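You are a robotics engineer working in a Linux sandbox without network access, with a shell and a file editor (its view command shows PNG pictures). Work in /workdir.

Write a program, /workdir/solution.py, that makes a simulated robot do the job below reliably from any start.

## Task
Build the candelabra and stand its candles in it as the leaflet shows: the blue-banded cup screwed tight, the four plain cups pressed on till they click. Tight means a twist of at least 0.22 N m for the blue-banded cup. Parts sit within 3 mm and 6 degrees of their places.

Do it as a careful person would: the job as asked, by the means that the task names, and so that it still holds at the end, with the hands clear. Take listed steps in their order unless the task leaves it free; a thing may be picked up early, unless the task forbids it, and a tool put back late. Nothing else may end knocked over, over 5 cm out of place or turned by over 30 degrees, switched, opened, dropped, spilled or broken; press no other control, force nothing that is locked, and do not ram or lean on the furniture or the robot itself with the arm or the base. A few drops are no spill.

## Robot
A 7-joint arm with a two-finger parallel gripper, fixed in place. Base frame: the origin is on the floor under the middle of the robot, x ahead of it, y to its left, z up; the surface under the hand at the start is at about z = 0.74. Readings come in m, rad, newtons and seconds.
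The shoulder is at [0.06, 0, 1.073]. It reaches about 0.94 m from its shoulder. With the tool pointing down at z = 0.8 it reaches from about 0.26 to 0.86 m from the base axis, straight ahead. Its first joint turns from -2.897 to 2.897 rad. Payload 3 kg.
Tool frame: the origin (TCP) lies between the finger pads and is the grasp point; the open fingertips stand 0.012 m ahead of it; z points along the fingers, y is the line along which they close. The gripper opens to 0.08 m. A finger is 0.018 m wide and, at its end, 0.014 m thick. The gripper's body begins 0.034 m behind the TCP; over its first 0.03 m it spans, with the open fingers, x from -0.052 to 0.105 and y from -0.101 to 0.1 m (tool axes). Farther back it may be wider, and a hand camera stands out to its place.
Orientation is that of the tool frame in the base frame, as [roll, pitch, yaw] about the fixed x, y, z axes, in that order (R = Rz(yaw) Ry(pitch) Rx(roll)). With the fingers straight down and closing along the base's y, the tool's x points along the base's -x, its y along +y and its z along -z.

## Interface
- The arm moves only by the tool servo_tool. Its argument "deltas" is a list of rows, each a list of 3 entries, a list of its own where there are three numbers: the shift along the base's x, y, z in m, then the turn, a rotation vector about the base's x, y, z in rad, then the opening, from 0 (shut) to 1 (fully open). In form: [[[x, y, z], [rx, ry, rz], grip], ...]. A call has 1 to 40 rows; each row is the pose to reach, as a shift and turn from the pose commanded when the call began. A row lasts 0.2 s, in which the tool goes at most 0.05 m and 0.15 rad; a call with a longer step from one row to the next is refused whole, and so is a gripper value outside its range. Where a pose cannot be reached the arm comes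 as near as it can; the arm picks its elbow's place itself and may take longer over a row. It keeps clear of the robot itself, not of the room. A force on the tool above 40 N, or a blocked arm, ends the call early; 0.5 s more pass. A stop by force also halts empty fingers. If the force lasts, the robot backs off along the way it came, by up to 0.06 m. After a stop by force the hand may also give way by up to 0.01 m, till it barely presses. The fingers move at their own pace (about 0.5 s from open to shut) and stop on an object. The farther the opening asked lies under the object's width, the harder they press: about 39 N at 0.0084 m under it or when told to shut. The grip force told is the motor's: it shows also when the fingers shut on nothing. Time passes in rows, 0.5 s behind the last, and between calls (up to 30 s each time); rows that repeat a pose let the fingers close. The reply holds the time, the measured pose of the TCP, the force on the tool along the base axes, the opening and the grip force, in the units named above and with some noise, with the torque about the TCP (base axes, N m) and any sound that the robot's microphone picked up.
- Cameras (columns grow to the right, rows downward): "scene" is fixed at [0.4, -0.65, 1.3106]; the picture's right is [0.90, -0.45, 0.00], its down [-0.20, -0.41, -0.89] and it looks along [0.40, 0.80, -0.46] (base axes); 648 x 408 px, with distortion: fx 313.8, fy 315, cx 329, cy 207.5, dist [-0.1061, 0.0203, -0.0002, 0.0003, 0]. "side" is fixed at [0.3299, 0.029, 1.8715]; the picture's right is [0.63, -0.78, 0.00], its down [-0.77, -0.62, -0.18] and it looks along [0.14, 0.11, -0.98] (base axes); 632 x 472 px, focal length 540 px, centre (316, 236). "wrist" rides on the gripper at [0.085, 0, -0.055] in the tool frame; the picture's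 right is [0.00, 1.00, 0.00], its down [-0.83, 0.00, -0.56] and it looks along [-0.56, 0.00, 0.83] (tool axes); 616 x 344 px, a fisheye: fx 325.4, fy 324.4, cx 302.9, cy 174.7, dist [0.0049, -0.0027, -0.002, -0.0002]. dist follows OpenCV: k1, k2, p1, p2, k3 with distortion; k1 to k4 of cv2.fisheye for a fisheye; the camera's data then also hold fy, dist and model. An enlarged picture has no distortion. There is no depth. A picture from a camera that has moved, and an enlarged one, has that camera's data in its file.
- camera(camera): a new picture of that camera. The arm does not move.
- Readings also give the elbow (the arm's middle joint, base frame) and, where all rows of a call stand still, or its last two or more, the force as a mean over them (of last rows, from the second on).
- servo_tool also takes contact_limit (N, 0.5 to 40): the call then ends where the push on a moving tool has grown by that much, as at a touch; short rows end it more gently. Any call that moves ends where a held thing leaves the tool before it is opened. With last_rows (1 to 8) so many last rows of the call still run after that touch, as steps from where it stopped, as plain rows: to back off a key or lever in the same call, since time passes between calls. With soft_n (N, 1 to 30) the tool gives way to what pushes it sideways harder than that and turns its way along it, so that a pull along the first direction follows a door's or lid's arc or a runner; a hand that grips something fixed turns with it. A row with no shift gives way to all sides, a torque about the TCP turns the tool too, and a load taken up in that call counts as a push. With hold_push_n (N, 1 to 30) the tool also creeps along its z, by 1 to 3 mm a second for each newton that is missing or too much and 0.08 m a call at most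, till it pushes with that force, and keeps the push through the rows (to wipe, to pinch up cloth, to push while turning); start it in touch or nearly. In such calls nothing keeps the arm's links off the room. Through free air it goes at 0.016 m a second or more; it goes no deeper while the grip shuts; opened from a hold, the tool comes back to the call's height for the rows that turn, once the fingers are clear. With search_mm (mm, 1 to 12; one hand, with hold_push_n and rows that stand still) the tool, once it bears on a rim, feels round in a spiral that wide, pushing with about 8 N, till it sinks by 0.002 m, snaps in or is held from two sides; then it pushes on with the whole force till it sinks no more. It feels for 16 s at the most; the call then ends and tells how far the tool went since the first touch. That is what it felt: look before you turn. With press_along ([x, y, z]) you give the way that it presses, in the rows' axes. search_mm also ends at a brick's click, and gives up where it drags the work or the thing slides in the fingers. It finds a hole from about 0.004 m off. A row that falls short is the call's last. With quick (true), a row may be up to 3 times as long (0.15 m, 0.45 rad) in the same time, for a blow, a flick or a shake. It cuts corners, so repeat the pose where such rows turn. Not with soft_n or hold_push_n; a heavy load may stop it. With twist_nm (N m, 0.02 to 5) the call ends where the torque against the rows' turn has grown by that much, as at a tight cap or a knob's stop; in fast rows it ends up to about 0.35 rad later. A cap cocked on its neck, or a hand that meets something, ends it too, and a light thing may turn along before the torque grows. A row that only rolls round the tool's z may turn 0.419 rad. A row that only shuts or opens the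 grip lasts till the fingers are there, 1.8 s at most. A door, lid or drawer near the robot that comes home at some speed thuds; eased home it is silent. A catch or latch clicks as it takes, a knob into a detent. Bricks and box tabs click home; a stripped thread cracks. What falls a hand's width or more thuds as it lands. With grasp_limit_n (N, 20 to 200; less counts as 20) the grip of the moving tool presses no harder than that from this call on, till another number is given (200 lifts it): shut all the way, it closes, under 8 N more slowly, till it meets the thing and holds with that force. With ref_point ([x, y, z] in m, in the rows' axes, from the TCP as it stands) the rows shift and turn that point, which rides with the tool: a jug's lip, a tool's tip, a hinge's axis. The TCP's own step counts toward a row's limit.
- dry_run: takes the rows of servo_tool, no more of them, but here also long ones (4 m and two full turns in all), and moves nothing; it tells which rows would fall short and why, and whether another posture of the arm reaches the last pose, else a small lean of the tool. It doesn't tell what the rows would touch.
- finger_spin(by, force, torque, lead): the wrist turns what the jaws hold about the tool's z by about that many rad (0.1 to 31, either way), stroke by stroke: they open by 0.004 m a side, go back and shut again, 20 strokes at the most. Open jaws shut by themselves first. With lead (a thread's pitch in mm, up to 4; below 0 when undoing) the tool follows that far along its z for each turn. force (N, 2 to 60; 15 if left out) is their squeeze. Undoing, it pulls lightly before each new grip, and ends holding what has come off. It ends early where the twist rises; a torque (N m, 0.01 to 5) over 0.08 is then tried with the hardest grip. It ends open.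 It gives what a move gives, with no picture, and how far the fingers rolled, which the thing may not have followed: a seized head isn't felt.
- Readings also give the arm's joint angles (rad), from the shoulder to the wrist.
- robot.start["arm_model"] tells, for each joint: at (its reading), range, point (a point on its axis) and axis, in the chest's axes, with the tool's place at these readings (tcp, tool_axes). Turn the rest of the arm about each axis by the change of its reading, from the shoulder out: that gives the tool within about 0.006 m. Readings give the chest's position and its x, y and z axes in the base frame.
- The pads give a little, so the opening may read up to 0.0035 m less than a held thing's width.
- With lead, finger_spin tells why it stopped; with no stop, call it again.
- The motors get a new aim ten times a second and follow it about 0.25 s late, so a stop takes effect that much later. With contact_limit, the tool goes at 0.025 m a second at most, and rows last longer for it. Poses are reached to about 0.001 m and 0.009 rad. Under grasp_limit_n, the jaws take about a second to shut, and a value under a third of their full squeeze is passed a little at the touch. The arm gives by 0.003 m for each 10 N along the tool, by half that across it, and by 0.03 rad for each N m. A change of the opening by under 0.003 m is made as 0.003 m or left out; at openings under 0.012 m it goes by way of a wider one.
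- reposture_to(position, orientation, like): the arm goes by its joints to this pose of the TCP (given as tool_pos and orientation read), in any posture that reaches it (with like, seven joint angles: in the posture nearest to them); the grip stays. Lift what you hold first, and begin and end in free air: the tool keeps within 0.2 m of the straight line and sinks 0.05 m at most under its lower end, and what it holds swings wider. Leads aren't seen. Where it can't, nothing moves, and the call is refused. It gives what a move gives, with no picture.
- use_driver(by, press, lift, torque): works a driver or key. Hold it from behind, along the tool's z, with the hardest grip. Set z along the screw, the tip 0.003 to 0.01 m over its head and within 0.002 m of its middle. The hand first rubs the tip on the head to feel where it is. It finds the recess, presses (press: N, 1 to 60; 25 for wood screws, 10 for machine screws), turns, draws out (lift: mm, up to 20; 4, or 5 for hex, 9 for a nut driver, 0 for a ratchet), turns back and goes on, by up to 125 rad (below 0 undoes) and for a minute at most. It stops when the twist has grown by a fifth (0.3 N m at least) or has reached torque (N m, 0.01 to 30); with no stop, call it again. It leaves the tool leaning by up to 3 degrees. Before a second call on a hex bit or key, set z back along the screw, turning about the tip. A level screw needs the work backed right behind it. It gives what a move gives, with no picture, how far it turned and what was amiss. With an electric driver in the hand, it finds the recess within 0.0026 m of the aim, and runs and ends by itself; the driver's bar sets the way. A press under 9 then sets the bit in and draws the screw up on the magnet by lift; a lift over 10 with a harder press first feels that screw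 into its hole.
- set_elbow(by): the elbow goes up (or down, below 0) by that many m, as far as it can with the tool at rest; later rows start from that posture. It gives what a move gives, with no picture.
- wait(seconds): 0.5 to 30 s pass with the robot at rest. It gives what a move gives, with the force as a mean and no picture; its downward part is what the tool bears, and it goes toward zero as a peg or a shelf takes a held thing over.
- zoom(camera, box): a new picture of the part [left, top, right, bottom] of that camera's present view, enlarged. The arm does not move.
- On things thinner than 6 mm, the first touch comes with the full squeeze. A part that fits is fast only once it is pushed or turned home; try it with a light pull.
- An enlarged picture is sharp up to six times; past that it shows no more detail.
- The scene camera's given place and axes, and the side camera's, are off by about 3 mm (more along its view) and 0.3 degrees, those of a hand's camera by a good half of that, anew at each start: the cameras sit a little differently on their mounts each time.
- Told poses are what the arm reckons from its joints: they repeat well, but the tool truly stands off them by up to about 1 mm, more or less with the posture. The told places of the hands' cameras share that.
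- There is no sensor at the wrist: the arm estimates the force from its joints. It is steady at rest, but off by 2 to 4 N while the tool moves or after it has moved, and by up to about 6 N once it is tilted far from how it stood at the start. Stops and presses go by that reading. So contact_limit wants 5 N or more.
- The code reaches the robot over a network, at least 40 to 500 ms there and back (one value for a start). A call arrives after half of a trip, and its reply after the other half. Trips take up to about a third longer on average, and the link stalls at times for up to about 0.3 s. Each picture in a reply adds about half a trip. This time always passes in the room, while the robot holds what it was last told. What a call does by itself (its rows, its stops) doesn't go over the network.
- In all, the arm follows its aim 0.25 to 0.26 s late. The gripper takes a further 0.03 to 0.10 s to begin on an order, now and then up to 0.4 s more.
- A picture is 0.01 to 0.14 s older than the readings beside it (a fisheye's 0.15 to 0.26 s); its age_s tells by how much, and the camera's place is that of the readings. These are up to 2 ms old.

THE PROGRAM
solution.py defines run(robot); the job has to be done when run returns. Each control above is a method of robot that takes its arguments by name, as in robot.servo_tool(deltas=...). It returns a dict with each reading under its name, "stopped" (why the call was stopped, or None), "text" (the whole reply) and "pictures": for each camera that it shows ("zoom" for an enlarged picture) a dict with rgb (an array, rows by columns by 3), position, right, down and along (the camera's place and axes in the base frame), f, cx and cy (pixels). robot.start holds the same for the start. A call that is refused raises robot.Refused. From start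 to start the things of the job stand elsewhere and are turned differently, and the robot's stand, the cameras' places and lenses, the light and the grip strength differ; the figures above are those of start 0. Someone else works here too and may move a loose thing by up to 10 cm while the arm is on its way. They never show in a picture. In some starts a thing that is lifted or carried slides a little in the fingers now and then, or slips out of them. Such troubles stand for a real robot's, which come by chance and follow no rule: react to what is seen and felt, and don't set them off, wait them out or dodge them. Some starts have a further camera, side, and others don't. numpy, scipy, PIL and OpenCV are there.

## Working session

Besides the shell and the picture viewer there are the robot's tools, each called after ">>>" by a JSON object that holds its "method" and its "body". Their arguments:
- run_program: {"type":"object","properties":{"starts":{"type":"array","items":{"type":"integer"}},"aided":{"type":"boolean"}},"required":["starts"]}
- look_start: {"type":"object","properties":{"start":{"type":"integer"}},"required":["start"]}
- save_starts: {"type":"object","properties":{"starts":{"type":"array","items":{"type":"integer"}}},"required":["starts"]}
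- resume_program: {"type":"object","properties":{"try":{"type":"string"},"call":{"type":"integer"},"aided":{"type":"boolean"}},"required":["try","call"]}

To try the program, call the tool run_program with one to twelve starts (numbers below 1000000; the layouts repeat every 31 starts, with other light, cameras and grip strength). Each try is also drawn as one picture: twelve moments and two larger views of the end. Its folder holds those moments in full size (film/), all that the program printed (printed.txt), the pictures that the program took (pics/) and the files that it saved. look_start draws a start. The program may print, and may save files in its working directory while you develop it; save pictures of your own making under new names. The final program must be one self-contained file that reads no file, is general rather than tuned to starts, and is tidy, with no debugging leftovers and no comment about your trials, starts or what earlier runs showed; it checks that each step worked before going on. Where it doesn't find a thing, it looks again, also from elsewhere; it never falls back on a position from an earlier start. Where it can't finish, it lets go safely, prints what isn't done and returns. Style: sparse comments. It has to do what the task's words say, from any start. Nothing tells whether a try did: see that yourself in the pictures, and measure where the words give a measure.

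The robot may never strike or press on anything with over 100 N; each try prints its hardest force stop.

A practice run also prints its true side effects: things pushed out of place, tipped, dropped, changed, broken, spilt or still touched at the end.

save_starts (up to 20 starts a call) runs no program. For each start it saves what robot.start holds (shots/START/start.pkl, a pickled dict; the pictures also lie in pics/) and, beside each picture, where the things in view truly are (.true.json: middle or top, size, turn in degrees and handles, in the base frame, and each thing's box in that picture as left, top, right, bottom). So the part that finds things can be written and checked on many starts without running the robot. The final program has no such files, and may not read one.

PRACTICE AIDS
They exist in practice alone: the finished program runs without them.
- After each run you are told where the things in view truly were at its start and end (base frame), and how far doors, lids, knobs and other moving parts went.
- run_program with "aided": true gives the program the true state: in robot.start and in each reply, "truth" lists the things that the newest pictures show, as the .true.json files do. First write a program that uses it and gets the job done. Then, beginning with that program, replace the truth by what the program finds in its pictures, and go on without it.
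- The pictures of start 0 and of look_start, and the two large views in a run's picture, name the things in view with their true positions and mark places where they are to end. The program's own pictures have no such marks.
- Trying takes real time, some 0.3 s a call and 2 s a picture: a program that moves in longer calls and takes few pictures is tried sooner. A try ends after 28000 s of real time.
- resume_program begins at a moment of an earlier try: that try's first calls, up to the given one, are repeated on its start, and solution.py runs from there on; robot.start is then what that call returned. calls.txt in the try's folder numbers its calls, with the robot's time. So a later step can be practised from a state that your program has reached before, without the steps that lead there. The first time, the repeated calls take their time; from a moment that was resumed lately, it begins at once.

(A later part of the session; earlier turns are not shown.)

```bash
cd /workdir && cat src/e_arm.py src/f_room.py
```

```text
class Chain:
    """The arm's kinematics, for many poses at once.
    BALLS enclose the forearm: their places from the wrist along the sixth and fifth axes, and their radii."""
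    BALLS = np.array([(-15, 0, 64), (35, 0, 58), (85, 0, 64), (75, -50, 55), (65, -100, 55), (50, -150, 58),
                      (25, -200, 64), (0, -250, 66), (0, -300, 66), (0, -384, 100)]) * MM

    def __init__(self, start):
        model, chest = start["arm_model"], np.array(start["chest position"])
        self.rest = np.array(model["at"])
        self.axes, self.points = unit(model["axis"]), np.array(model["point"]) + chest
        self.shoulder = self.points[0]
        self.tool = Pose(np.array(model["tcp"]) + chest, np.array(model["tool_axes"]).T)
        self.low, self.high = np.array(model["range"]).T
        self.low[[0, 3]], self.high[[0, 3]] = (-2.0, 0.56), (2.0, 2.9)  # clear of the stand, the elbow bent

    def forward(self, q):
        """The tool's places and axes, and a point on each joint with its axis."""
        R, shift, points, axes = np.tile(np.eye(3), (len(q), 1, 1)), 0, [], []
        for i, (point, axis) in enumerate(zip(self.points, self.axes)):
            points.append(R @ point + shift)
            axes.append(R @ axis)
            R = R @ turn(np.outer(q[:, i] - self.rest[i], axis))
            shift = points[-1] - R @ point
        return R @ self.tool.p + shift, R @ self.tool.R, np.stack(points, 1), np.stack(axes, 1)

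    def solve(self, poses, q=None, steps=45):
        """Joint angles for the poses, and how far they stay from their ends (below 0: out of reach)."""
        p, R = np.array([pose.p for pose in poses]), np.array([pose.R for pose in poses])
        if q is None:
            middle = (self.low[6] + self.high[6]) / 2
            q = np.tile([0, 0.1, 0, 2, 0, 1, 0], (len(p), 1))
            q[:, 0] = heading((p - self.shoulder).T)
            q[:, 6] = middle + wrap(q[:, 0] - np.arctan2(-R[:, 0, 1], R[:, 1, 1]) - middle)
        q = np.broadcast_to(q, (len(p), 7))
        for step in range(steps):
            now, axes_now, points, axes = self.forward(q)
            miss = np.c_[p - now, 0.25 * Rotation.from_matrix(R @ axes_now.transpose(0, 2, 1)).as_rotvec()]
            J = np.concatenate([np.cross(axes, now[:, None] - points), 0.25 * axes], 2)
            inverse = J @ np.linalg.inv(J.transpose(0, 2, 1) @ J + 1e-4 * np.eye(6))
            wish = 0.5 * (np.maximum(self.low + 0.4 - q, 0) - np.maximum(q - self.high + 0.4, 0))
            wish[:, 0], wish[:, 2] = 0, -0.12 * q[:, 2]
            wish *= step < steps - 7
            change = wish + (inverse @ (miss - (wish[:, None] @ J)[:, 0])[..., None])[..., 0]
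            change /= np.maximum(1, np.abs(change).max(1, keepdims=True) / 0.25)
            q = np.clip(q + change, self.low, self.high)
        slack = np.minimum((q - self.low) * [1, 1, 1, 0.6, 1, 1, 1], self.high - q).min(1)
        return q, np.where((np.linalg.norm(miss, axis=1) < MM) & (slack > 0), slack, -1)

    def balls(self, q):
        _, _, points, axes = self.forward(q)
        return points[:, 5, None] + self.BALLS[:, :2] @ axes[:, [5, 4]]


def hand_blocks(width):
    """The hand as rounded blocks in the tool's frame: middles, half sizes, radii. Fingers come first."""
    w = width / 2 / MM
    blocks = np.array([
        (-9, 9, w, w + 14, -7, 12, 0), (-9, 9, -w - 14, -w, -7, 12, 0),
        (-10, 10, w + 2, w + 20, -20, -7, 0), (-10, 10, -w - 20, -w - 2, -20, -7, 0),
        (-11, 11, w + 2, w + 28, -40, -20, 0), (-11, 11, -w - 28, -w - 2, -40, -20, 0),
        (-14, 14, -98, 94, -50, -40, 6), (-16, 16, -94, 90, -92, -55, 10), (-50, -28, -12, 12, -79, -47, 2),
        (89, 90, -6, 6, -66, -66, 18), (55, 72, -3, 3, -80, -78, 7), (25, 52, -3, 3, -92, -88, 7),
        (0, 0, 0, 0, -225, -140, 47), (-15, 15, -80, -40, -140, -125, 12)]) * MM
    low, high = blocks[:, 0:6:2], blocks[:, 1:6:2]
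    return (low + high) / 2, (high - low) / 2, blocks[:, 6]


def tool_axes(facing, tilt=0.0):
    """Axes of a hand whose camera looks toward facing. Tilt swings the fingers that way too."""
    return turn(UP * facing) @ turn([0, -tilt, 0]) @ np.diag([-1.0, 1.0, -1.0])


class Dropped(Trouble):
    """The held part has left the fingers."""


class OutOfReach(Trouble):
    """The arm fell short of a pose."""


class Arm:
    OPEN = 80 * MM

    def __init__(self, robot):
        self.robot, self.chain = robot, Chain(robot.start)
        self.opening, self.clicks = self.OPEN, 0
        self.note(robot.start)

    def note(self, reply):
        self.reply, self.width, self.q = reply, reply["width"], np.array(reply["joint angles"])
        self.clicks += any(sound in reply["text"] for sound in ("snap", "click"))
        self.pose = Pose(np.array(reply["tool_pos"]), Rotation.from_euler("xyz", reply["orientation"]).as_matrix())
        return reply

    def run(self, poses, **options):
        """Sends poses as rows. Tells whether a contact cut them short."""
        origin = self.pose
        for first in range(0, len(poses), 40):
            rows = [[(pose.p - origin.p).tolist(), turn_between(origin.R, pose.R).tolist(), self.opening / self.OPEN]
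                    for pose in poses[first:first + 40]]
            reply = self.note(self.robot.servo_tool(deltas=rows, **options))
            if "left the tool" in (reply["stopped"] or ""):
                raise Dropped("the part slipped out of the fingers")
            if reply["stopped"]:
                return True
            if "out of reach" in reply["text"] and np.linalg.norm(self.pose.p - poses[:first + 40][-1].p) > 2 * MM:
                raise OutOfReach("a pose was out of reach")
            origin = poses[first:first + 40][-1]
        return False

    def follow(self, path, speed=0.2, **options):
        """Goes through the poses of path, starting and ending softly."""
        path = [self.pose, *path]
        cost = [max(np.linalg.norm(b.p - a.p) / speed, np.linalg.norm(turn_between(a.R, b.R)) / 0.6, 1e-6)
                for a, b in zip(path, path[1:])]
        times = np.r_[0, np.cumsum(cost)]
        count = int(times[-1] / 0.2) + 3
        pace = np.minimum(np.minimum(np.arange(count) + 1, np.arange(count, 0, -1)), 3)
        at = np.cumsum(pace) / pace.sum() * times[-1]
        places = np.array([np.interp(at, times, column) for column in np.array([pose.p for pose in path]).T]).T
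        axes = Slerp(times, Rotation.from_matrix([pose.R for pose in path]))(np.minimum(at, times[-1])).as_matrix()
        return self.run([*map(Pose, places, axes), path[-1]], **options)

    def move(self, *path, speed=0.2):
        """Follows a path. If something is in the way, it goes back."""
        trail = [self.pose, *path]
        if self.follow(path, speed):
            passed = np.argmin([np.linalg.norm(pose.p - self.pose.p) for pose in trail])
            self.follow(trail[:max(passed, 1)][::-1], 0.08)
            raise Trouble("the arm met something on its way")

    def feel(self, goal, limit=7, speed=0.02):
        """Moves slowly toward goal and tells whether it touched something."""
        return self.follow([goal], speed, contact_limit=limit)

    def rise(self, by, speed=0.1):
        self.move(self.pose.shifted(UP * by), speed=speed)

    def lifted(self, pose, q, z):
        """Two poses with joint angles on the way up to height z: straight up, then in or out to stay in reach."""
        inward = -level(heading(pose.p - self.chain.shoulder))
        heights, offsets = np.linspace(max(z, pose.p[2]), pose.p[2], 8), sorted(np.arange(-4, 9) * 0.03, key=abs)
        way = [(pose, q)]
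        for goals in ([Pose(at_height(pose.p, h), pose.R) for h in heights],
                      [Pose(at_height(pose.p + inward * d, heights[0]), pose.R) for d in offsets]):
            angles, slack = self.chain.solve(goals, q, 25)
            best = np.argmax(np.minimum(slack, 0.08))
            way.append((goals[best], angles[best]) if slack[best] > 0 else way[-1])
        return way[1:]

    def rise_to(self, z):
        if self.pose.p[2] < z:
            self.move(*(pose for pose, _ in self.lifted(self.pose, self.q, z)))

    def route(self, goal, z):
        """The way from above the tool to above goal at about height z, even in the joints: poses and angles."""
        down = self.lifted(goal, self.chain.solve([goal])[0][0], z)
        stations = self.lifted(self.pose, self.q, z) + down[::-1]
        q = [np.linspace(qa, qb, int(max(np.linalg.norm(b.p - a.p) / 0.025, np.abs(qb - qa).max() / 0.08)) + 2)
             for (a, qa), (b, qb) in zip(stations, stations[1:])]
        q = np.vstack(q)
        return list(map(Pose, *self.chain.forward(q)[:2])), q

    def fingers(self, opening):
        self.opening = float(np.clip(opening, 0, self.OPEN))
        self.run([self.pose] * 3)

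    def reposture(self, pose, q):
        angles = Rotation.from_matrix(pose.R).as_euler("xyz")
        try:
            self.robot.reposture_to(position=pose.p.tolist(), orientation=angles.tolist(), like=q.tolist())
        except self.robot.Refused:
            return False
        self.note(self.robot.wait(seconds=0.5))
        return True


class Pads:
    """The edges of the open fingers' pads that face the camera, in the tool's frame."""
    height = 0.0
    LINES = np.array([[(8.8, 49.1, -5), (8.8, 49.1, 8)], [(8.8, 41, 9.3), (8.8, 48, 9.3)],
                      [(8.8, 41, -5.8), (8.8, 48, -5.8)], [(-8, 48.15, -5.8), (8, 48.15, -5.8)],
                      [(-8.4, 41, -5.8), (-8.4, 47.5, -5.8)]]) * MM

    def edges(self, eye, step):
        lines = np.vstack([self.LINES, self.LINES * [1, -1, 1]])
        return (np.linspace(lines[:, 0], lines[:, 1], 10, axis=1).reshape(-1, 3),
                np.repeat(unit(lines[:, 1] - lines[:, 0]), 10, axis=0))


class Camera:
    """The wrist camera, brought into line with the arm's readings and with the fingers."""
    MOUNT = Pose(np.array([0.085, 0, -0.055]), np.array([[0, 1, 0], unit([-125, 0, -85]), unit([-85, 0, 125])]).T)

    def __init__(self, arm):
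        self.arm, self.mount, self.errors = arm, self.MOUNT, []
        self.last = self.view(arm.robot.start["pictures"]["wrist"])

    def view(self, picture):
        told = Pose(np.array(picture["position"]), np.array([picture[k] for k in ("right", "down", "along")]).T)
        expected = self.arm.pose @ self.MOUNT
        self.errors.append(np.r_[expected.p - told.p, turn_between(told.R, expected.R)])
        error = np.median(self.errors, axis=0)
        tool = self.arm.pose = Pose(told.p + error[:3], turn(error[3:]) @ told.R) @ self.MOUNT.inverse()
        middle, half, _ = (part[:6] for part in hand_blocks(self.arm.width))

        def hidden(points):
            start = self.mount.p - middle
            way = (tool.local(points) - self.mount.p)[..., None, :] + 1e-9
            a, b = (-half - 1.5 * MM - start) / way, (half + 1.5 * MM - start) / way
            return (np.minimum(a, b).max(-1) < np.minimum(np.maximum(a, b).min(-1), 1)).any(-1)

        return View(picture, tool @ self.mount, hidden)

    def wide(self):
        self.last = self.view(self.arm.robot.camera(camera="wrist")["pictures"]["wrist"])
        return self.last

    def close(self, point, radius):
        """An enlarged picture of what lies within radius of point."""
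        camera = self.arm.pose @ self.mount
        u, v = self.last.project(self.last.camera.point(camera.local(point)))
        half = max(25, self.last.f * radius / np.linalg.norm(point - camera.p))
        if not self.last.inside(u, v):
            raise Trouble("the place is out of the camera's sight")
        rows, cols = self.last.rgb.shape[:2]
        box = np.clip([u - half, v - half, u + half, v + half], 0, [cols, rows] * 2).astype(int).tolist()
        return self.view(self.arm.robot.zoom(camera="wrist", box=box)["pictures"]["zoom"])

    def calibrate(self):
        """Finds the camera's true place on the hand from the open fingers. Tells whether they showed well."""
        views = [self.close(self.arm.pose.point([0, y, 0]), 22 * MM) for y in (-46 * MM, 46 * MM)]
        tool, (right, down, along) = self.arm.pose, views[0].camera.R.T
        for view in views:
            view.hidden = None
        free = freedom([2 * MM * right, 2 * MM * down, 4 * MM * along])
        starts = [tool.shifted((along * a + down * d) * MM) for a in (-6, -2, 2, 6) for d in (-1.5, 1.5)]
        best = max((refine(views, Pads(), start, free) for start in starts), key=lambda m: m.score)
        if best.score > 0.7:
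            self.mount = self.mount.shifted(-tool.local(best.pose.p))
        return best.score > 0.7

    def aimed(self, point, distance, facing, slant=0.0):
        """The tool's pose from which the camera looks at point, slant off the vertical."""
        R = tool_axes(facing, slant - np.arccos(self.mount.R[2, 2]))
        return Pose(point - R @ (self.mount.p + self.mount.axis * distance), R)


def disc(radius):
    size = 2 * int(round(radius)) + 1
    return cv2.getStructuringElement(cv2.MORPH_ELLIPSE, (size, size))


def grown(mask, by):
    return cv2.dilate(mask.astype(np.uint8), disc(by)) > 0


def large_patches(mask, area):
    _, labels, stats, _ = cv2.connectedComponentsWithStats(mask.astype(np.uint8), connectivity=4)
    return mask & (stats[:, cv2.CC_STAT_AREA] >= area)[labels]


def roughness(view):
    smooth = cv2.GaussianBlur(view.contrast, (0, 0), 0.8)
    return np.sqrt(sum((cv2.Sobel(smooth, -1, *d) ** 2).sum(2) for d in ((1, 0), (0, 1)))) / 8


def table_tone(views):
    """The most common tone of the smooth and light parts of the pictures."""
    tones = np.vstack([cv2.blur(v.tones, (5, 5))[(roughness(v) < 0.01) & (v.rgb[..., 1] > 90)][::7] for v in views])
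    counts, *edges = np.histogram2d(*tones[:, :2].T, bins=np.arange(-0.5, 0.5, 0.005))
    peak = np.unravel_index(ndimage.gaussian_filter(counts, 1.5).argmax(), counts.shape)
    near = np.linalg.norm(tones[:, :2] - edges[0][list(peak)], axis=1) < 0.02
    return np.median(tones[near], axis=0)


def materials(view, tone):
    """Masks of what a picture shows, by its tones against the table's."""
    red, yellow, light = (view.tones - tone).transpose(2, 0, 1)
    brass = yellow - 0.9 * red > 0.27
    grey = (np.abs(red) < 0.06) & (np.abs(yellow) < 0.08) & (light < 0.3) & (light > -0.9)
    rough = roughness(view)
    table = large_patches(~grown(~grey | (rough > max(0.011, 3 * np.percentile(rough, 15))), 2), 3500)
    plain = grey & (rough < 0.028)
    table = grey & grown(ndimage.binary_dilation(table, iterations=9, mask=plain), 2)
    brown = ~brass & (red > 0.13) & (yellow > 0.17)
    brown = large_patches(grown(~grown(~brown, 2), 2), 500)
    return dict(brass=brass, plain=plain, table=table, wood=brown & (red < yellow), ground=table | brown)


class Plan:
    """What pictures from above show of each place of a level grid, at any height."""
    CELL, CELLS, SPREAD, SIZE = 4 * MM, 520, 1.7, 900
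    BITS = ["seen", "brass", "plain", "table", "wood", "ground"]

    def __init__(self, views, middle):
        self.corner = middle[:2] - self.CELL * self.CELLS / 2
        self.tone, self.sheets = table_tone(views), []
        slopes = np.linspace(-self.SPREAD, self.SPREAD, self.SIZE)
        rays = np.stack([*np.meshgrid(slopes, slopes), np.full((self.SIZE,) * 2, -1.0)], -1)
        for view in views:
            u, v = (a.astype(np.float32) for a in view.project(view.eye + rays))
            rows, cols = view.rgb.shape[:2]
            seen = view.shows(view.eye + view.ray(*np.meshgrid(np.arange(0.0, cols, 4), np.arange(0.0, rows, 4))))
            seen = cv2.resize(cv2.erode(seen.astype(np.uint8), disc(1)), (cols, rows)) > 0
            masks = dict(materials(view, self.tone), seen=seen)
            bits = np.packbits([masks[name] & seen for name in self.BITS], axis=0, bitorder="little")[0]
            bits, grey = cv2.remap(bits, u, v, cv2.INTER_NEAREST), lookup(view.contrast, u, v)[..., 2]
            grain = cv2.GaussianBlur(grey, (0, 0), 1.5) - cv2.GaussianBlur(grey, (0, 0), 5)
            grain *= (bits > 0) / np.sqrt(cv2.GaussianBlur(grain ** 2, (0, 0), 6) + 1e-3)
            self.sheets.append((view.eye, dict(bits=bits, grain=np.clip(32 * grain, -127, 127).round().astype(np.int8))))

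    def layers(self, name, z):
        for eye, sheet in self.sheets:
            scale = (self.SIZE - 1) / (2 * self.SPREAD * (eye[2] - z))
            mapping = np.c_[np.eye(2) * scale * self.CELL, (self.corner - eye[:2]) * scale + (self.SIZE - 1) / 2]
            yield cv2.warpAffine(sheet[name], mapping, (self.CELLS,) * 2, flags=cv2.WARP_INVERSE_MAP)

    def votes(self, name, z):
        return sum(bits >> self.BITS.index(name) & 1 for bits in self.layers("bits", z))

    def share(self, name, z):
        return self.votes(name, z) / np.maximum(self.votes("seen", z), 2)

    def heights(self, table):
        """How high things reach over each place: up to where the ground shows behind them or,
        for broad things with a pattern, up to the level at which the pictures agree."""
        levels = np.arange(4, 320, 6) * MM
        top, solid = np.zeros((self.CELLS,) * 2), True
        agreement = np.zeros((len(levels), *top.shape), np.float32)
        for i, h in enumerate(levels):
            seen, ground = self.votes("seen", table + h), self.votes("ground", table + h)
            solid = (solid | (h < 62 * MM)) & (seen >= 2) & (ground == 0)
            top[solid] = h
            grains = [grain / np.float32(32) for grain in self.layers("grain", table + h)]
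            pairs = np.maximum(seen * (seen - np.float32(1)), 6)
            agreement[i] = (sum(grains) ** 2 - sum(g * g for g in grains)) / pairs * (ground <= seen // 3)
        ndimage.gaussian_filter(agreement, (1, 2.5, 2.5), output=agreement)
        sure = large_patches(agreement.max(0) > 0.2, 400)
        surface = ndimage.median_filter(levels[agreement.argmax(0)], 5)
        distance, nearest = ndimage.distance_transform_edt(~sure, return_indices=True)
        broad = grown(~grown(top == 0, 9), 14)
        ceiling = surface[tuple(nearest)] + 15 * MM + 2 * distance * self.CELL
        top = np.where(broad, np.minimum(top, ceiling), top)
        top *= ndimage.binary_opening(top > 0, np.ones((2, 2))) | (top > 80 * MM)
        return np.maximum(top, surface * (sure & grown(broad, 10) & (surface > 80 * MM)))

    def table_level(self, guess, views):
        """The table's height, from the broad brass foot that stands on it."""
        levels = guess + np.arange(-0.08, 0.08, 0.004)
        z = levels[np.argmax([(self.share("brass", z) ** 4).sum() for z in levels])]
        depth = ndimage.distance_transform_edt(grown(self.share("brass", z) > 0.5, 1))
        place = self.place(np.unravel_index(cv2.blur(depth, (5, 5)).argmax(), depth.shape))
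        fit = refine(views, FOOT, Pose(at_height(place, z - 10 * MM)), freedom(np.eye(3) * 10 * MM), 8 * MM)
        return fit.pose.p[2]

    def table_top(self, z):
        bare = large_patches(self.share("table", z) > 0.5, 500) & (self.votes("seen", z) > 2)
        top = np.zeros(bare.shape, np.uint8)
        if not bare.any():
            raise Trouble("the table was not seen")
        return cv2.fillConvexPoly(top, cv2.convexHull(cv2.findNonZero(bare.astype(np.uint8))), 1) > 0

    def boards(self, z):
        """Wooden holders, with the places that their parts hide."""
        wood = large_patches(grown(~grown(self.share("wood", z) < 0.5, 1), 1), 60)
        outlines, _ = cv2.findContours(wood.astype(np.uint8), cv2.RETR_EXTERNAL, cv2.CHAIN_APPROX_SIMPLE)
        filled = np.zeros(wood.shape, np.uint8)
        for outline in outlines:
            cv2.fillConvexPoly(filled, cv2.convexHull(outline), 1)
        return (filled > 0) & (self.share("table", z) < 0.5)

    def place(self, cell):
        return np.r_[self.corner + np.array(cell[::-1]) * self.CELL, 0]

    def distances(self, point):
        x, y = (self.corner - point[:2])[:, None] + np.arange(self.CELLS) * self.CELL
        return np.hypot(x, y[:, None])

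    def cells(self, points):
        index = np.clip(np.round((points[..., :2] - self.corner) / self.CELL).astype(int), 0, self.CELLS - 1)
        return index[..., 1], index[..., 0]

    def spot(self, cell):
        mask = np.zeros((self.CELLS,) * 2, bool)
        mask[cell] = True
        return mask

    def at(self, image, points):
        return image[self.cells(points)]
```

```bash
cd /workdir && cat src/g_relief.py src/h_survey.py; cat dev/lg.sh; cat dev/dbg.py
```

```text
@cache
def hand_points(opening_mm):
    """Points on the hand's faces, in the tool's frame."""
    points = []
    for index, (middle, half, radius) in enumerate(zip(*hand_blocks(opening_mm * MM))):
        pitch = (4 if index < 6 else 6 if radius < 30 * MM else 9) * MM
        ticks = [np.linspace(-size, size, int(2 * size / pitch) + 2) for size in half + radius]
        grid = np.stack(np.meshgrid(*ticks), -1).reshape(-1, 3)
        grid = grid[(np.abs(grid) > half + radius - 1e-6).any(1)]
        core = np.clip(grid, -half, half)
        points.append(middle + core + unit(grid - core) * radius)
    return np.vstack(points)


UNDERSIDE = on_sphere(360)[:200]
WRIST_SWEEP = np.array([level(a) * r + UP * z for r, z in [(r, -0.155) for r in np.arange(0.06, 0.2, 0.016)]
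                        + [(0.19, z) for z in np.arange(-0.265, -0.16, 0.018)]
                        for a in np.arange(0, 2 * np.pi, 0.016 / r)])


class Relief:
    """The height of everything in the way, and how near the arm comes to it."""
    CELL = Plan.CELL / 2
    MARGINS = np.array([0, 3, 7, 14, 30]) * MM
    BLOCKED = 50

    def __init__(self, room, surfaces):
        self.corner, self.table, self.chain = room.plan.corner, room.table, room.arm.chain
        top = np.kron(room.fixed, np.ones((2, 2), np.float32))
        for points in surfaces:
            np.maximum.at(top, self.cells(points), (points[:, 2] - self.table).astype(np.float32))
        self.top = top = np.where(top > 0, top, np.float32(-1))
        self.maps = [cv2.dilate(top, disc(m / self.CELL)) + self.table + MM + m / 4 for m in self.MARGINS]

    def cells(self, points):
        index = np.clip(((points[..., :2] - self.corner) / self.CELL + 1).astype(int), 0, 2 * Plan.CELLS - 1)
        return index[..., 1], index[..., 0]

    def within(self, points):
        """For each margin, how many of the points come that near to something."""
        cells = self.cells(points)
        return np.array([(points[..., 2] < top[cells]).sum(-1) for top in self.maps])

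    def arm_within(self, q):
        """The same for the forearm in each posture, the table included."""
        points = self.chain.balls(q)[:, :, None] + Chain.BALLS[:, 2, None, None] * UNDERSIDE
        points = points.reshape(len(q), -1, 3)
        return self.within(points) + (points[..., 2] < self.table + self.MARGINS[:, None, None]).sum(-1)

    def risks(self, poses, opening, rise=0.06):
        """A cost for each pose of the hand: BLOCKED or more if the fingertips may graze something or the forearm comes
        very near, and far more if anything else touches or if the pose, or the one that much higher, is out of reach."""
        opening = np.broadcast_to(opening, len(poses))
        q, slack = self.chain.solve(poses)
        slack = np.minimum(slack, self.chain.solve([pose.shifted(UP * rise) for pose in poses], q, 16)[1])
        risk = np.where(slack < 0.03, 10 * self.BLOCKED, 40 * np.maximum(0.3 - slack, 0))
        for i, near_arm in zip(np.nonzero(slack >= 0.03)[0], self.arm_within(q).T[slack >= 0.03]):
            points = hand_points(round(opening[i] / MM))
            hand = poses[i].point(points)
            near_hand = self.within(hand)
            nearness = np.sqrt(near_hand) @ [4, 1.5, 0.5, 0.15, 0.03] + np.sqrt(near_arm) @ [6, 0, 0, 2, 0.7]
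            struck = near_arm[0] or near_hand[0] and self.within(hand[points[:, 2] < -7 * MM])[0]
            risk[i] += self.BLOCKED + nearness if near_hand[0] or near_arm[2] else 30 * np.tanh(nearness / 30)
            risk[i] += 4 * self.BLOCKED * bool(struck or hand[:, 2].min() < self.table + 1.8 * MM)
        return risk

    def passable(self, path, q, points):
        """Whether the arm, and points that ride with the tool, touch nothing once the path has left its start."""
        away = np.array([apart(pose.p, path[0].p) > 5 * MM for pose in path])
        swept = np.array([pose.point(points) for pose in path])
        return not (self.within(swept)[0] + self.arm_within(q)[0])[away].any()

    def crowding(self, path, q, points):
        """How much of the arm, and of points that ride with the tool, comes near to something along a path."""
        swept = np.vstack([pose.point(points) for pose in path]) - UP * 10 * MM
        near_hand, near_arm = self.within(swept), self.arm_within(q).sum(1)
        return near_hand @ [100, 0, 30, 5, 1] + near_arm @ [300, 0, 0, 30, 0] + 100 * (swept[:, 2] < self.table).sum()


def looseness(part, rise=MM):
    """How a part at rest may differ from its pose."""
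    if part.lying:
        return freedom(np.eye(3) * 5 * MM, unit([np.cross(UP, part.pose.axis), UP]) * 8 * DEG)
    turns = [UP * 8 * DEG] if part.kind.model is BRANCH else np.eye(3)[:2] * DEG
    return freedom(np.diag([5 * MM, 5 * MM, rise]), turns)


def bore(view, centre):
    """The ball's pose at centre. Its axis is the one about which its pattern repeats seven times."""
    axes, spots, toward = on_sphere(4000)[2000:], on_sphere(1000), unit(view.eye - centre)
    spots = spots[spots @ toward > 0.4]

    def likeness(angle):
        twins = spots @ turn(axes * angle)
        a, b = (lookup(view.tones, *view.project(centre + d * GLOBE.radius))[..., 2] for d in (spots, twins))
        a, b = (np.tanh((light - np.median(a)) / (a.std() + 0.05)) for light in (a, b))
        both = (twins @ toward > 0.4) * (np.abs(axes @ spots.T) < 0.95)
        return (a * b * both).sum(1) / np.sqrt((a * a * both).sum(1) * (b * b * both).sum(1) + 100)

    scores = likeness(2 * np.pi / 7) - np.maximum(likeness(np.pi / 7), 0)
    axis = axes[scores.argmax()]
    R = turn(UP * heading(axis)) @ turn([0, np.arccos(axis[2]) * (axis[2] < 0.97), 0])
    return Match(Pose(centre - R[:, 2] * BALL.height / 2, R), scores.max())


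def find_ball(view, centre, spread):
    starts = scan(view, GLOBE, [Pose(centre - UP * GLOBE.radius)], spread)
    globes = [refine([view], GLOBE, start, freedom(np.diag([5, 5, 1]) * MM)) for start in starts]
    matches = [bore(view, globe.pose.along(GLOBE.radius)) for globe in globes if globe.score > 0.4]
    return max(matches, key=lambda m: m.score, default=Match(Pose(centre), 0.0))


def has_colour(view, part, tone):
    """Whether what the view shows inside the part's outline is of its kind's colours."""
    u, v = view.project(part.surface)
    inside, mask = view.inside(u, v), np.zeros(view.rgb.shape[:2], bool)
    mask[v[inside].astype(int), u[inside].astype(int)] = True
    gap = 1.5 * MM / view.pixel(part.centre)
    mask = ~grown(~grown(mask, gap), 1.4 * gap)
    if not mask.any():
        return False
    tones, glare = view.tones[mask] - tone, (view.rgb[mask].max(1) > 248).mean() > 0.2
    brass, blue = (tones[:, 1] - 0.9 * tones[:, 0] > 0.2).mean(), (tones[:, 1] < -0.08).mean()
    (red, yellow), light = np.median(tones[:, :2], axis=0), np.percentile(tones[:, 2], 90)
    return dict(brass=brass > (0.45 if part.kind.model is BRANCH else 0.8) and blue < 0.08,
                banded=brass > 0.2 and blue > 0.15,
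                china=brass < 0.12 and blue > 0.04 and (glare or abs(red) < 0.1 and light > -0.4),
                blue=red < -0.09 and yellow < -0.15,
                cream=brass < 0.1 and blue < 0.3 and (glare or 0.03 < yellow < 0.2 and red < 0.15))[part.kind.colour]


class Room:
    """What is on the table: loose parts, parts already built in, and a height map of all else."""
    SAFE = 0.42

    def __init__(self, arm, camera):
        self.arm, self.camera = arm, camera
        self.loose, self.built, self.strangers = [], [], []
        self.table = self.plan = self.fixed = self.wood = self.top = None
        self.sector = np.array([-63, 117]) * DEG
        self.surveys = 0

    def relief(self, *without, extra=()):
        return Relief(self, [part.surface for part in self.loose + self.built if part not in without] + list(extra))

    def hover(self, poses):
        """Goes, high over everything, to the first of the poses that is well in reach."""
        q, slack = self.arm.chain.solve(poses)
        for index in np.argsort(-np.minimum(slack, 0.2), kind="stable")[:3]:
            if slack[index] > 0.03 and self.arm.reposture(poses[index], q[index]):
                return True
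        return False

    def sweep(self, table):
        """Pictures straight down from two arcs round the robot."""
        views, shoulder = [], self.arm.chain.shoulder
        angles = np.arange(self.sector[0], self.sector[1] + DEG, 18 * DEG) + (0, 6, -6)[self.surveys % 3] * DEG
        for reach, facings, arc in ((0.45, (90, 0, -90), angles), (0.75, (165, 195, -110), angles[:0:-1] - 9 * DEG)):
            for angle in arc:
                point = at_height(shoulder + reach * level(angle), table)
                if self.hover([self.camera.aimed(point, 0.56, angle + facing * DEG) for facing in facings]):
                    views.append(self.camera.wide())
        return views

    def zoom_on(self, point, radius):
        """An enlarged slanting picture of a place, taken from high up."""
        outward = heading(point - self.arm.chain.shoulder)
        for slants in ((28, 15), (38, 46)):
            if self.hover([self.camera.aimed(point, (self.table + 0.52 - point[2]) / np.cos(slant * DEG),
                                             outward + facing * DEG, slant * DEG)
                           for slant in slants for facing in np.roll([20, 90, -50, 150, 190], -self.surveys)]):
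                return self.camera.close(point, radius)
        return None

    def guesses(self, kind, place, lean):
        """Poses that a part with its middle near place may have."""
        on_wood = int(self.plan.at(grown(self.wood, 4 * (kind.model is CANDLE and lean == 0)), place))
        if lean == 0:
            yaws = np.arange(0, 90, 3) if kind.model is BRANCH else [0]
            return [Pose(at_height(place, self.table + kind.perch[on_wood] * MM), turn(UP * a * DEG)) for a in yaws]
        return [resting(kind, place, self.table + 8 * MM * on_wood, lean * DEG, toward * DEG)
                for toward in range(0, 360, 15 if lean < 180 else 360)]

    def matches(self, view, place, kind, lean):
        if kind.model is BALL:
            return [find_ball(view, at_height(place, self.table + 17 * MM), 0.02)]
        starts = scan(view, kind.model, self.guesses(kind, place, lean), 0.045 if kind.model is CANDLE and lean else 0.018)
        return [refine([view], kind.model, start, looseness(Part(kind, start), 3 * MM)) for start in starts]

    def recognise(self, view, place, kinds):
        """The part of one of these kinds that the view shows at place, if any."""
        best, merit = None, 0.0
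        for kind in kinds:
            for lean in kind.rests + (76, 100, 55, 115) * (kind.model in (CUP, BLUE_CUP)):
                if merit > 0.17 and lean not in kind.rests or lean and (kind.model is BALL or merit and kind.model is CANDLE):
                    continue
                for match in self.matches(view, place, kind, lean):
                    if match.score - kind.least > merit and has_colour(view, Part(kind, match.pose), self.plan.tone):
                        best, merit = Part(kind, match.pose), match.score - kind.least
        if best:
            ray = best.centre - view.eye
            sunk = self.table - best.surface[:, 2].min()
            best.pose = best.pose.shifted(ray / ray[2] * max(sunk, 0))
        return best

    def identify(self, place, kinds):
        size = max(max(kind.model.radius, kind.model.height * 0.6) for kind in kinds)
        view = self.zoom_on(at_height(place, self.table + min(size * 0.6, 0.05)), size + 20 * MM)
        return view and self.recognise(view, place, kinds)

    def vacant(self, place):
        return all(apart(place, part.centre) > 12 * MM for part in self.loose + self.built)

    def add(self, part):
        """Takes a part into the stock, unless it is known already."""
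        new = bool(part) and self.vacant(part.centre)
        self.loose += [part] * new
        return new

    def find_again(self, lost):
        """Looks for a part at, or below, the place where it was last."""
        self.arm.rise_to(self.table + self.SAFE)
        return self.add(self.identify(at_height(lost.centre, 0), [lost.kind]))

    def footprint(self, part, margin):
        mask = np.zeros(self.fixed.shape, bool)
        mask[self.plan.cells(part.surface)] = True
        return grown(ndimage.binary_fill_holes(mask), margin / Plan.CELL)

    def candidates(self, place, radius, brass):
        """The kinds of part that a patch of that size and colour can be."""
        ring = np.array([[level((a + 90 * k) * DEG) for k in range(4)] for a in range(0, 90, 2)])
        share = self.plan.at(brass, place + ring * radius * 0.7).mean()
        if radius > 40 * MM:
            return [KINDS["foot"]] if share > 0.3 else []
        spokes = self.plan.at(grown(self.fixed > 10 * MM, 3), place + np.multiply.outer([0.035, 0.055, 0.075], ring))
        sizes = {"stem": (15, 40), "pan": (18, 40), "ball": (11, 26), "plain cup": (7, 26), "blue-banded cup": (9, 26),
                 "collar": (7, 26), "blue candle": (0, 18), "cream candle": (0, 18)}
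        if spokes.mean((0, 2)).max() > 0.9:
            sizes = {"branch": (9, 40), **sizes}
        shares = dict(brass=(0.2, 1), banded=(0, 0.95))
        return [KINDS[name] for name, (low, high) in sizes.items() if low * MM <= radius <= high * MM
                and np.clip(share, *shares.get(KINDS[name].colour, (0, 0.4))) == share]

    def survey(self, thorough=False):
        """Looks over the whole table and takes stock."""
        guess = self.table or self.arm.robot.start["tool_pos"][2] - 0.295
        self.arm.rise_to(guess + self.SAFE)
        self.arm.fingers(Arm.OPEN)
        if thorough:
            self.sector[0] = -117 * DEG
        self.chart(self.sweep(guess), guess)
        self.take_stock(thorough)
        self.surveys += 1

    def chart(self, views, guess):
        self.plan = plan = Plan(views, self.arm.chain.shoulder)
        self.table = self.table or plan.table_level(guess, views)
        self.fixed, self.wood = plan.heights(self.table), plan.boards(self.table + 8 * MM)
        self.top = plan.table_top(self.table)

    def take_stock(self, thorough):
        plan, earlier, self.loose = self.plan, self.loose, []
        brass = plan.share("brass", self.table + 16 * MM)
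        things = (self.fixed > 10 * MM) | (brass > 0.7)
        broad = grown(~grown(~things, 11), 16) & ~grown(~grown(brass < 0.3, 2), 3)
        things &= (~broad | (brass > 0.7)) & grown(self.top, 5) & (plan.distances(self.arm.chain.shoulder) < 0.97)
        for part in self.built[:1]:
            things &= ~self.footprint(part, 7 * MM)
        while True:
            depth = ndimage.distance_transform_edt(things) * Plan.CELL
            depth *= (depth > 7 * MM) | (self.fixed > 70 * MM)
            if not depth.any():
                break
            cell = np.unravel_index((cv2.blur(depth, (3, 3)) * (depth > 0)).argmax(), depth.shape)
            place, radius = plan.place(cell), depth[cell]
            kinds = self.candidates(place, radius, brass)
            part = next((p for p in earlier if apart(p.centre, place) < 9 * MM and p not in self.loose), None)
            if not part and kinds and (thorough or all(apart(place, other) > 0.01 for other in self.strangers)):
                part = self.identify(place, kinds)
            things &= ~grown(plan.spot(cell), radius / Plan.CELL + (0 if part else 2))
            if self.add(part):
                things &= ~self.footprint(part, 7 * MM)
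            else:
                self.strangers.append(place)
        for part in earlier:
            if self.vacant(part.centre):
                self.find_again(part)
        self.leave_only_fixtures()

    def leave_only_fixtures(self):
        """Takes the known parts out of the height map, and puts in the wooden holders and their pegs."""
        board = self.wood & grown(~grown(~self.wood, 18), 28)
        brass = np.max([self.plan.share("brass", self.table + h * MM) for h in (12, 16, 20)], axis=0)
        pegs = board & (brass > 0.25)
        for part in self.loose + self.built:
            self.fixed[self.footprint(part, 8 * MM)] = 0
            pegs &= ~self.footprint(part, 4 * MM)
            if part.kind.model is PAN and self.plan.at(board, part.centre):
                pegs |= self.plan.spot(self.plan.cells(part.centre))
        pale = self.wood | grown(~grown(self.fixed < 0.12, 5), 25)
        empty = (self.plan.votes("plain", self.table + 8 * MM) > 1)
        self.fixed *= large_patches((self.fixed > 0) & (pale | ~empty), 8)
        self.fixed = np.maximum(self.fixed, np.select([grown(pegs, 1), board, self.wood], [26 * MM, 8 * MM, 25 * MM]))

    def clearings(self, part, count=5):
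        """The freest places of the table within easy reach, away from the candelabra."""
        reach = self.plan.distances(self.arm.chain.shoulder)
        free = self.top & (self.fixed == 0) & (self.plan.distances(self.built[0].centre) > 0.125)
        for other in self.loose:
            if other is not part:
                free &= ~self.footprint(other, 0)
        room = ndimage.distance_transform_edt(free) * Plan.CELL * (reach > 0.3) * (reach < 0.75)
        places = []
        while len(places) < count and room.max() > 30 * MM:
            places.append(self.plan.place(np.unravel_index(room.argmax(), room.shape)))
            room *= self.plan.distances(places[-1]) > 0.06
        return places
#!/bin/sh
# lg.sh RUN from to : log lines by call number
awk -v a=${2:-0} -v b=${3:-99999} '{n=substr($1,2)+0} /^\[/ && n>=a && n<=b' /workdir/runs/$1/log.txt | grep -v "> stops so far: [0-9]*, the hardest at [0-9]* N F " | sed 's/ | hardest press of base, trunk or arm so far: [0-9]* N//; s/stops so far: [0-9]*, the hardest at [0-9]* N | //' | grep -v "hardest press" | grep -v '^\[[0-9]* t[0-9]*\]     ' | cut -c1-${W:-210}


exec(open('/workdir/dev/state.py').read())
import os,time,traceback
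_run=run
def run(robot):
    global refine
    np.set_printoptions(precision=1,suppress=True,linewidth=200)
    T0=time.time(); LOG=open('log.txt','w'); S=dict(n=0,t=0,k=0,truth=[]); os.makedirs('fits',exist_ok=True)
    def log(*a): print('[%d t%.0f]'%(S['n'],S['t']),*a,file=LOG,flush=True)
    class Proxy:
        start=robot.start; Refused=robot.Refused
        def __getattr__(s,name):
            def call(**k):
                S['n']+=1
                try: r=getattr(robot,name)(**k)
                except robot.Refused as e: log('REFUSED',name,str(e)[:200]); raise
                S['t']=r.get('time',S['t']); S['truth']=r.get('truth') or S['truth']
                odd=[l for l in r['text'].split('\n') if not l.startswith(('stops so far','hardest press','joints allow','time','tool_pos','orient','contact_f','torque','width','grip_f','joint a','elbow','chest','mean f','truth')) and l.strip()]
                if name not in('camera','zoom') and (r['stopped'] or odd or 'hold_push_n' in k): log('  <%s>'%name,' | '.join(odd).replace("the force on the tool changed by as much as was asked; the commanded pose now lies on the row's line, as far along as the tool got",'touch')[:260],'F',np.array(r['contact_force']),'z%.1f w%.1f'%(r['tool_pos'][2]*1e3-740,r['width']*1e3),np.array(r['joint angles']) if name=='finger_spin' or 'reach' in r['text'] or 'leant' in r['text'] else '')
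                return r
            return call
    proxy=Proxy()
    def P(p): return '(%.1f %.1f %.1f) lean %.1f@%.0f'%(*(p.p*1e3-[0,0,740]),p.lean/DEG,heading(p.axis)/DEG)
    def H(p): return '(%.1f %.1f %.1f) f%.0f t%.0f'%(*(p.p*1e3-[0,0,740]),heading(-p.R[:,0])/DEG,np.arcsin(-p.R[2,0])/DEG)
    def snap(tag,view,model,pose,score):
        k=400/max(view.rgb.shape[:2]); im=cv2.resize(np.clip(view.rgb,0,255).astype('u1'),None,fx=k,fy=k,interpolation=cv2.INTER_AREA)
        for a,b in zip(*view.project(view.outline(model,pose,1.2*MM)[0])): cv2.circle(im,(int((a+.5)*k),int((b+.5)*k)),0,(255,0,0),-1)
        cv2.putText(im,'%d %s %.2f'%(S['n'],tag,score),(3,16),0,.55,(0,0,0),3); cv2.putText(im,'%d %s %.2f'%(S['n'],tag,score),(3,16),0,.55,(0,255,0),1)
        cv2.imwrite('fits/%04d_%s.jpg'%(S['n'],tag),im[...,::-1])
    fits=[]; r0=refine
    def refine(views,model,pose,*a):
        m=r0(views,model,pose,*a); fits.append((m.score,views[0],model,m.pose)); del fits[:-12]; return m
    def wrap_(cls,name,before=None,after=None,fit=False):
        f=getattr(cls,name)
        def g(self,*a,**k):
            pre=before(self,*a) if before else None
            if fit: fits.clear()
            try: r=f(self,*a,**k)
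            except Exception as e:
                if fit and fits: b=max(fits,key=lambda x:x[0]); snap(name+'FAIL',*b[1:],b[0]); log(name,'failed; best %.2f'%b[0])
                raise
            b=None
            if fit and fits:
                b=max([x for x in fits if x[1] is fits[-1][1]],key=lambda x:x[0]); snap(name,*b[1:],b[0])
            if after: after(self,r,pre,b and b[0],*a)
            return r
        g.__name__=name; setattr(cls,name,g)
    wrap_(Hand,'sight',lambda s,part,*a:part.pose,lambda s,r,pre,sc,part,*a:log('sight',part.kind.name,'%.2f'%(sc or 0),r and P(r),r and (r.p-pre.p)*1e3),True)
    wrap_(Hand,'review',lambda s:s.hold,lambda s,r,pre,sc:log('review %.2f'%sc,'d',(s.hold.p-pre.p)*1e3,'turn',np.cross(pre.axis,s.hold.axis)/DEG,'w%.1f'%(s.arm.width*1e3)),True)
    wrap_(Job,'find_seat',lambda s,slot,*a:s.seat(slot),lambda s,r,pre,sc,slot,*a:log('seat %.2f'%sc,P(s.seat(slot)),(s.seat(slot).p-pre.p)*1e3),True)
    wrap_(Room,'find_again',None,lambda s,r,pre,sc,lost:log('find_again',r,r and P(s.loose[-1].pose)),True)
    wrap_(Job,'follow_foot',lambda s:s.foot.pose,lambda s,r,pre,sc:log('follow_foot',sc,(s.foot.pose.p-pre.p)*1e3),True)
    wrap_(Hand,'grasp',None,lambda s,r,pre,sc,part,*a:log('GRASP',part.kind.name,H(s.arm.pose),'w%.1f %.0fN'%(s.arm.width*1e3,s.arm.reply['grip_force']),'q',s.arm.q))
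    wrap_(Hand,'release',lambda s,*a:log('RELEASE',H(s.arm.pose),'part',P(s.arm.pose@s.hold),'w%.1f'%(s.arm.width*1e3),'q',s.arm.q))
    wrap_(Job,'lower',lambda s,slot:log('lower from',P(s.arm.pose@s.hand.hold)),lambda s,r,pre,sc,slot:log('lowered',r,'%.1f'%(s.above_seat(slot)*1e3),P(s.arm.pose@s.hand.hold),'F',np.array(s.arm.reply['contact_force'])))
    def surveyed(s,*a):
        from collections import Counter
        log('SURVEY table %.4f'%s.table,dict(Counter(p.kind.name for p in s.loose)),'cpu %.0f'%time.process_time())
        for p in s.loose:
            if 'cup' in p.kind.name: log('   ',p.kind.name,P(p.pose))
        im=cv2.applyColorMap((np.sqrt(np.clip(s.fixed,0,.32)/.32)*255).astype('u1'),cv2.COLORMAP_TURBO); im[(s.fixed==0)&s.top]=110
        for p in s.loose+s.built: im[s.plan.cells(p.surface)]=255
        cv2.imwrite('fits/%04d_map.png'%S['n'],im[100:500,120:520][::-1])
    wrap_(Room,'survey',None,surveyed)
    def check(s,r,pre,sc,step,*a):
        log('== done',step.__name__,*a,'table %.1f'%(s.room.table*1e3) if not a else '','real %.0f cpu %.0f'%(time.time()-T0,time.process_time())); dump_state(s,'state_%04d.pkl'%S['n'],proxy)
    wrap_(Job,'persist',None,check)
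    wrap_(Arm,'fingers',None,lambda s,r,pre,sc,o:o==0 and log('shut w%.1f'%(s.width*1e3)))
    def recover(s,*a): log('RECOVER',a,'w%.1f'%(s.arm.width*1e3),H(s.arm.pose))
    def sunk(s,r,pre,sc,relief,goal):
        S['pred']=s.arm.q
        if not r:
            q,sl=s.arm.chain.solve([goal],s.arm.q,7); pl=s.arm.chain.solve([goal])[0]; log('TWISTED',bool(s.part),s.arm.q,q[0],pl[0],'%.2f'%sl[0],relief.arm_within(q)[:,0],relief.arm_within(pl)[:,0])
    wrap_(Hand,'can_sink',None,sunk)
    def travelled(s,r,pre,sc,goal,*a):
        ch=s.arm.chain; b=lambda q:ch.balls(q)[0,2]; q=s.arm.q[None]
        d=np.linalg.norm(b(q)-b(ch.solve([goal],S.get('pred',q[0]),7)[0]))*1e3; e=np.linalg.norm(b(q)-b(ch.solve([goal])[0]))*1e3
        if min(d,e)>15: log('hub off predicted %.0f planned %.0f'%(d,e),s.arm.q)
    wrap_(Hand,'travel',None,travelled)
    wrap_(Job,'recover',recover)
    wrap_(Job,'set_aside',lambda s,part,*a:log('SET_ASIDE',part.kind.name,P(part.pose)))
    wrap_(Hand,'take',lambda s,part,tilts,*a:tilts or log('PINCH'))
    wrap_(Job,'follow_arms',lambda s:s.placed[BRANCH_SLOT].pose,lambda s,r,pre,sc:log('follow_arms %.1f'%(heading(pre.R.T@s.placed[BRANCH_SLOT].pose.R[:,0])/DEG)))
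    import builtins
    def pr(*a):
        if isinstance(a[-1],Exception) and not isinstance(a[-1],Trouble): log(traceback.format_exc())
        log('PRINT',*a); builtins.print('[%d]'%S['n'],*a)
    globals()['print_']=pr
    try:
        how=open('/workdir/dev/resume.txt').read().split()
        if how:
            job=load_state(how[0],proxy); S['n']=int(how[0][-8:-4]); job.arm.note(proxy.wait(seconds=.5)); job.arm.opening=job.arm.width
            if len(how)>1: exec(open(how[1]).read(),dict(globals(),**locals()))
            else: resume(job)
        else: _run(proxy)
    except Exception as e:
        log(traceback.format_exc()); builtins.print('STOP',S['n'],repr(e),traceback.format_exc().split('\n')[-5:-2])
def prepare(job):
    job.faults=(Trouble,job.arm.robot.Refused,ValueError,IndexError)
    n=len(job.done)+(len(job.done)<19 and job.placed.get(LEAFLET[len(job.done)]) is not None); job.done=LEAFLET[:n]; return n
def resume(job):
    n=prepare(job)
    if not n: job.persist(job.make_room)
    for slot in LEAFLET[n:]: job.persist(job.fit,slot); job.done.append(slot)
    job.persist(job.look_over); job.leave()
```

```bash
cd /workdir && ls runs | tail; ls runs/033_start11/fits | head -60; dev/lg.sh 033_start11 235 300; echo; dev/lg.sh 033_start9 445 500; echo; dev/lg.sh 033_start13 515 600
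```

```text
031_start8
031_start9
032_start10
032_start12
032_start6
032_start7
033_start11
033_start13
033_start14
033_start9
0195_map.png
0203_sight.jpg
0210_review.jpg
0217_sight.jpg
0234_find_again.jpg
0237_sight.jpg
0244_review.jpg
0245_find_seat.jpg
0254_sight.jpg
0257_sight.jpg
0264_review.jpg
0265_find_seatFAIL.jpg
0276_follow_foot.jpg
0367_map.png
0370_sight.jpg
0376_review.jpg
0377_find_seat.jpg
0386_sight.jpg
0389_sight.jpg
0395_review.jpg
0396_find_seat.jpg
0404_sight.jpg
0407_sight.jpg
0413_review.jpg
0414_find_seat.jpg
0419_review.jpg
0420_find_seat.jpg
0428_sight.jpg
0431_sight.jpg
0437_review.jpg
0438_find_seat.jpg
0446_sight.jpg
0450_sight.jpg
0457_review.jpg
0463_sight.jpg
0469_review.jpg
0470_find_seat.jpg
0484_sight.jpg
0486_sight.jpg
0489_sight.jpg
0496_review.jpg
0497_find_seat.jpg
0505_sight.jpg
0508_sight.jpg
0514_review.jpg
0515_find_seat.jpg
0524_sight.jpg
0527_sight.jpg
0533_review.jpg
0534_find_seat.jpg
0543_sight.jpg
0546_sight.jpg
0553_review.jpg
0554_find_seat.jpg
0562_sight.jpg
0565_sight.jpg
0572_review.jpg
0579_sight.jpg
0586_review.jpg
0593_sight.jpg
[237 t419] sight stem 0.94 (721.0 9.7 0.3) lean 0.4@-80 [ 1.4 -0.4 -0.1]
[240 t426] shut w51.8
[240 t426] GRASP stem (721.5 11.5 48.7) f75 t-39 w51.8 40N q [ 0.2  0.9 -0.   1.4 -0.6  1.2 -0.8]
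[244 t435] review 0.94 d [ 0.1 -0.3  0.7] turn [0.2 0.  0.2] w51.8
[245 t435] seat 1.00 (527.5 374.6 28.1) lean 0.0@0 [ 0.8 -0.7  0. ]
[246 t439] lower from (528.0 374.5 194.4) lean 0.3@128
[249 t451] lowered True 24.8 (527.8 374.6 52.9) lean 0.2@113 F [-0.2  1.3  1.1]
[249 t451] RELEASE (528.5 377.0 101.6) f69 t-39 part (527.8 374.6 52.9) lean 0.2@113 w49.4 q [ 0.7  0.9  0.1  1.4 -0.4  1.6 -0.3]
[254 t460] sight stem 0.74 (527.4 375.7 28.3) lean 0.7@-94 [-0.1  1.1  0.2]
[254 t460] == done fit stem in the middle  real 314 cpu 122
[257 t467] sight collar 1.00 (334.3 234.1 -0.0) lean 0.5@-124 [ 1.4 -0.9 -0.3]
[260 t474] shut w28.9
[260 t474] GRASP collar (336.4 235.7 17.1) f30 t-39 w28.9 40N q [0.5 0.5 0.1 2.3 0.  1.  0.1]
[264 t483] review 1.00 d [ 0.1 -0.1  2.3] turn [ 0.  -1.4  0. ] w28.9
[265 t483] find_seat failed; best 1.00
[265 t483] PRINT collar in the middle: the place for the collar is not where it was
[265 t483] RECOVER (1,) w28.9 (547.4 334.3 247.0) f24 t-39
[270 t498] RELEASE (722.3 4.3 18.7) f-60 t-41 part (720.2 7.7 -0.2) lean 0.0@-67 w28.9 q [-0.1  1.1 -0.1  1.2  0.6  1.4  0.6]
[276 t509] follow_foot 0.57024646 [0. 0. 0.]

[445 t1010] lower from (444.4 224.4 152.9) lean 0.0@-39
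[447 t1015]   <servo_tool> stopped in row 6: touch F [2.  0.9 4.4] z164.7 w30.0 
[447 t1015] lowered True 1.5 (444.7 224.7 137.6) lean 0.0@-5 F [2.  0.9 4.4]
[448 t1017]   <servo_tool>  F [-0.1 -0.3 11.1] z164.6 w30.0 
[449 t1019]   <servo_tool>  F [-0.8 -0.4 13.6] z164.5 w30.0 
[450 t1021]   <servo_tool>  F [ 0.5 -0.5 17.3] z164.3 w30.0 
[451 t1024]   <servo_tool> heard: snap F [-3.1 -1.7 18.7] z163.4 w30.0 
[452 t1026]   <servo_tool>  F [1.2 0.8 3.4] z163.5 w30.0 
[452 t1026] RELEASE (444.9 224.8 163.5) f-55 t0 part (444.8 225.0 136.4) lean 0.0@-129 w30.0 q [ 0.3 -0.   0.2  2.6 -0.   0.6  1.5]
[456 t1031] sight plain cup 0.93 (444.5 225.0 136.2) lean 0.1@-95 [-0.3  0.5  0.1]
[456 t1031] == done fit plain cup on arm 1  real 566 cpu 161
[456 t1031] SET_ASIDE plain cup (36.3 454.8 13.6) lean 87.3@-165
[459 t1045] sight plain cup 0.95 (35.7 455.0 13.4) lean 87.8@-165 [-0.7  0.2 -0.2]
[461 t1051]   <servo_tool> stopped in row 15: touch F [ 1.5 -1.2  3.3] z20.5 w40.2 
[462 t1052] PRINT plain cup on arm 2: the fingers met something beside the plain cup
[462 t1052] RECOVER (1,) w40.2 (12.5 449.5 75.3) f-165 t-0
[467 t1061] follow_foot 0.42527997 [0. 0. 0.]

[515 t1327] seat 1.00 (453.7 443.2 136.7) lean 0.0@0 [-0.1 -0.1  0. ]
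[516 t1331] lower from (454.0 443.1 153.3) lean 0.7@-96
[518 t1336] lowered True 0.8 (454.3 443.1 137.5) lean 0.7@-96 F [-1.4  0.6  5.6]
[519 t1338]   <servo_tool>  F [-3.2 -1.3 11.8] z165.1 w30.0 
[520 t1341]   <servo_tool>  F [-3.8 -1.8 13.9] z165.0 w30.0 
[521 t1343]   <servo_tool>  F [-1.7 -0.9 15.3] z164.9 w30.0 
[522 t1346]   <servo_tool> heard: snap F [-4.8 -4.3 20.7] z163.8 w30.0 
[523 t1348]   <servo_tool>  F [-0.6  0.2  4.9] z163.8 w30.0 
[523 t1348] RELEASE (453.6 443.7 163.8) f-41 t-0 part (453.9 443.5 136.0) lean 0.8@-129 w30.0 q [ 0.6  0.4  0.3  2.1 -0.1  0.7  1.7]
[527 t1355] sight plain cup 0.92 (453.9 443.5 136.5) lean 0.4@154 [ 0.2  0.3 -0.2]
[527 t1355] == done fit plain cup on arm 3  real 691 cpu 184
[527 t1355] SET_ASIDE plain cup (141.8 671.9 19.8) lean 87.1@22
[528 t1366] TWISTED False [ 0.7  0.8  1.   1.4 -0.5  1.3 -1.9] [ 0.8  1.1  0.8  1.4 -0.6  1.  -1.8] [ 1.4  0.9  0.   1.5  0.2  0.9 -2.3] 0.53 [0 0 0 0 0] [0 0 0 0 0]
[533 t1376] sight plain cup 0.95 (143.1 670.5 21.2) lean 87.3@22 [ 1.3 -1.3  1.4]
[533 t1376] PRINT plain cup on arm 4: the plain cup cannot be gripped
[533 t1376] RECOVER (1,) w40.0 (164.3 681.2 85.2) f-159 t12
[538 t1386] follow_foot 0.419318 [0. 0. 0.]
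```

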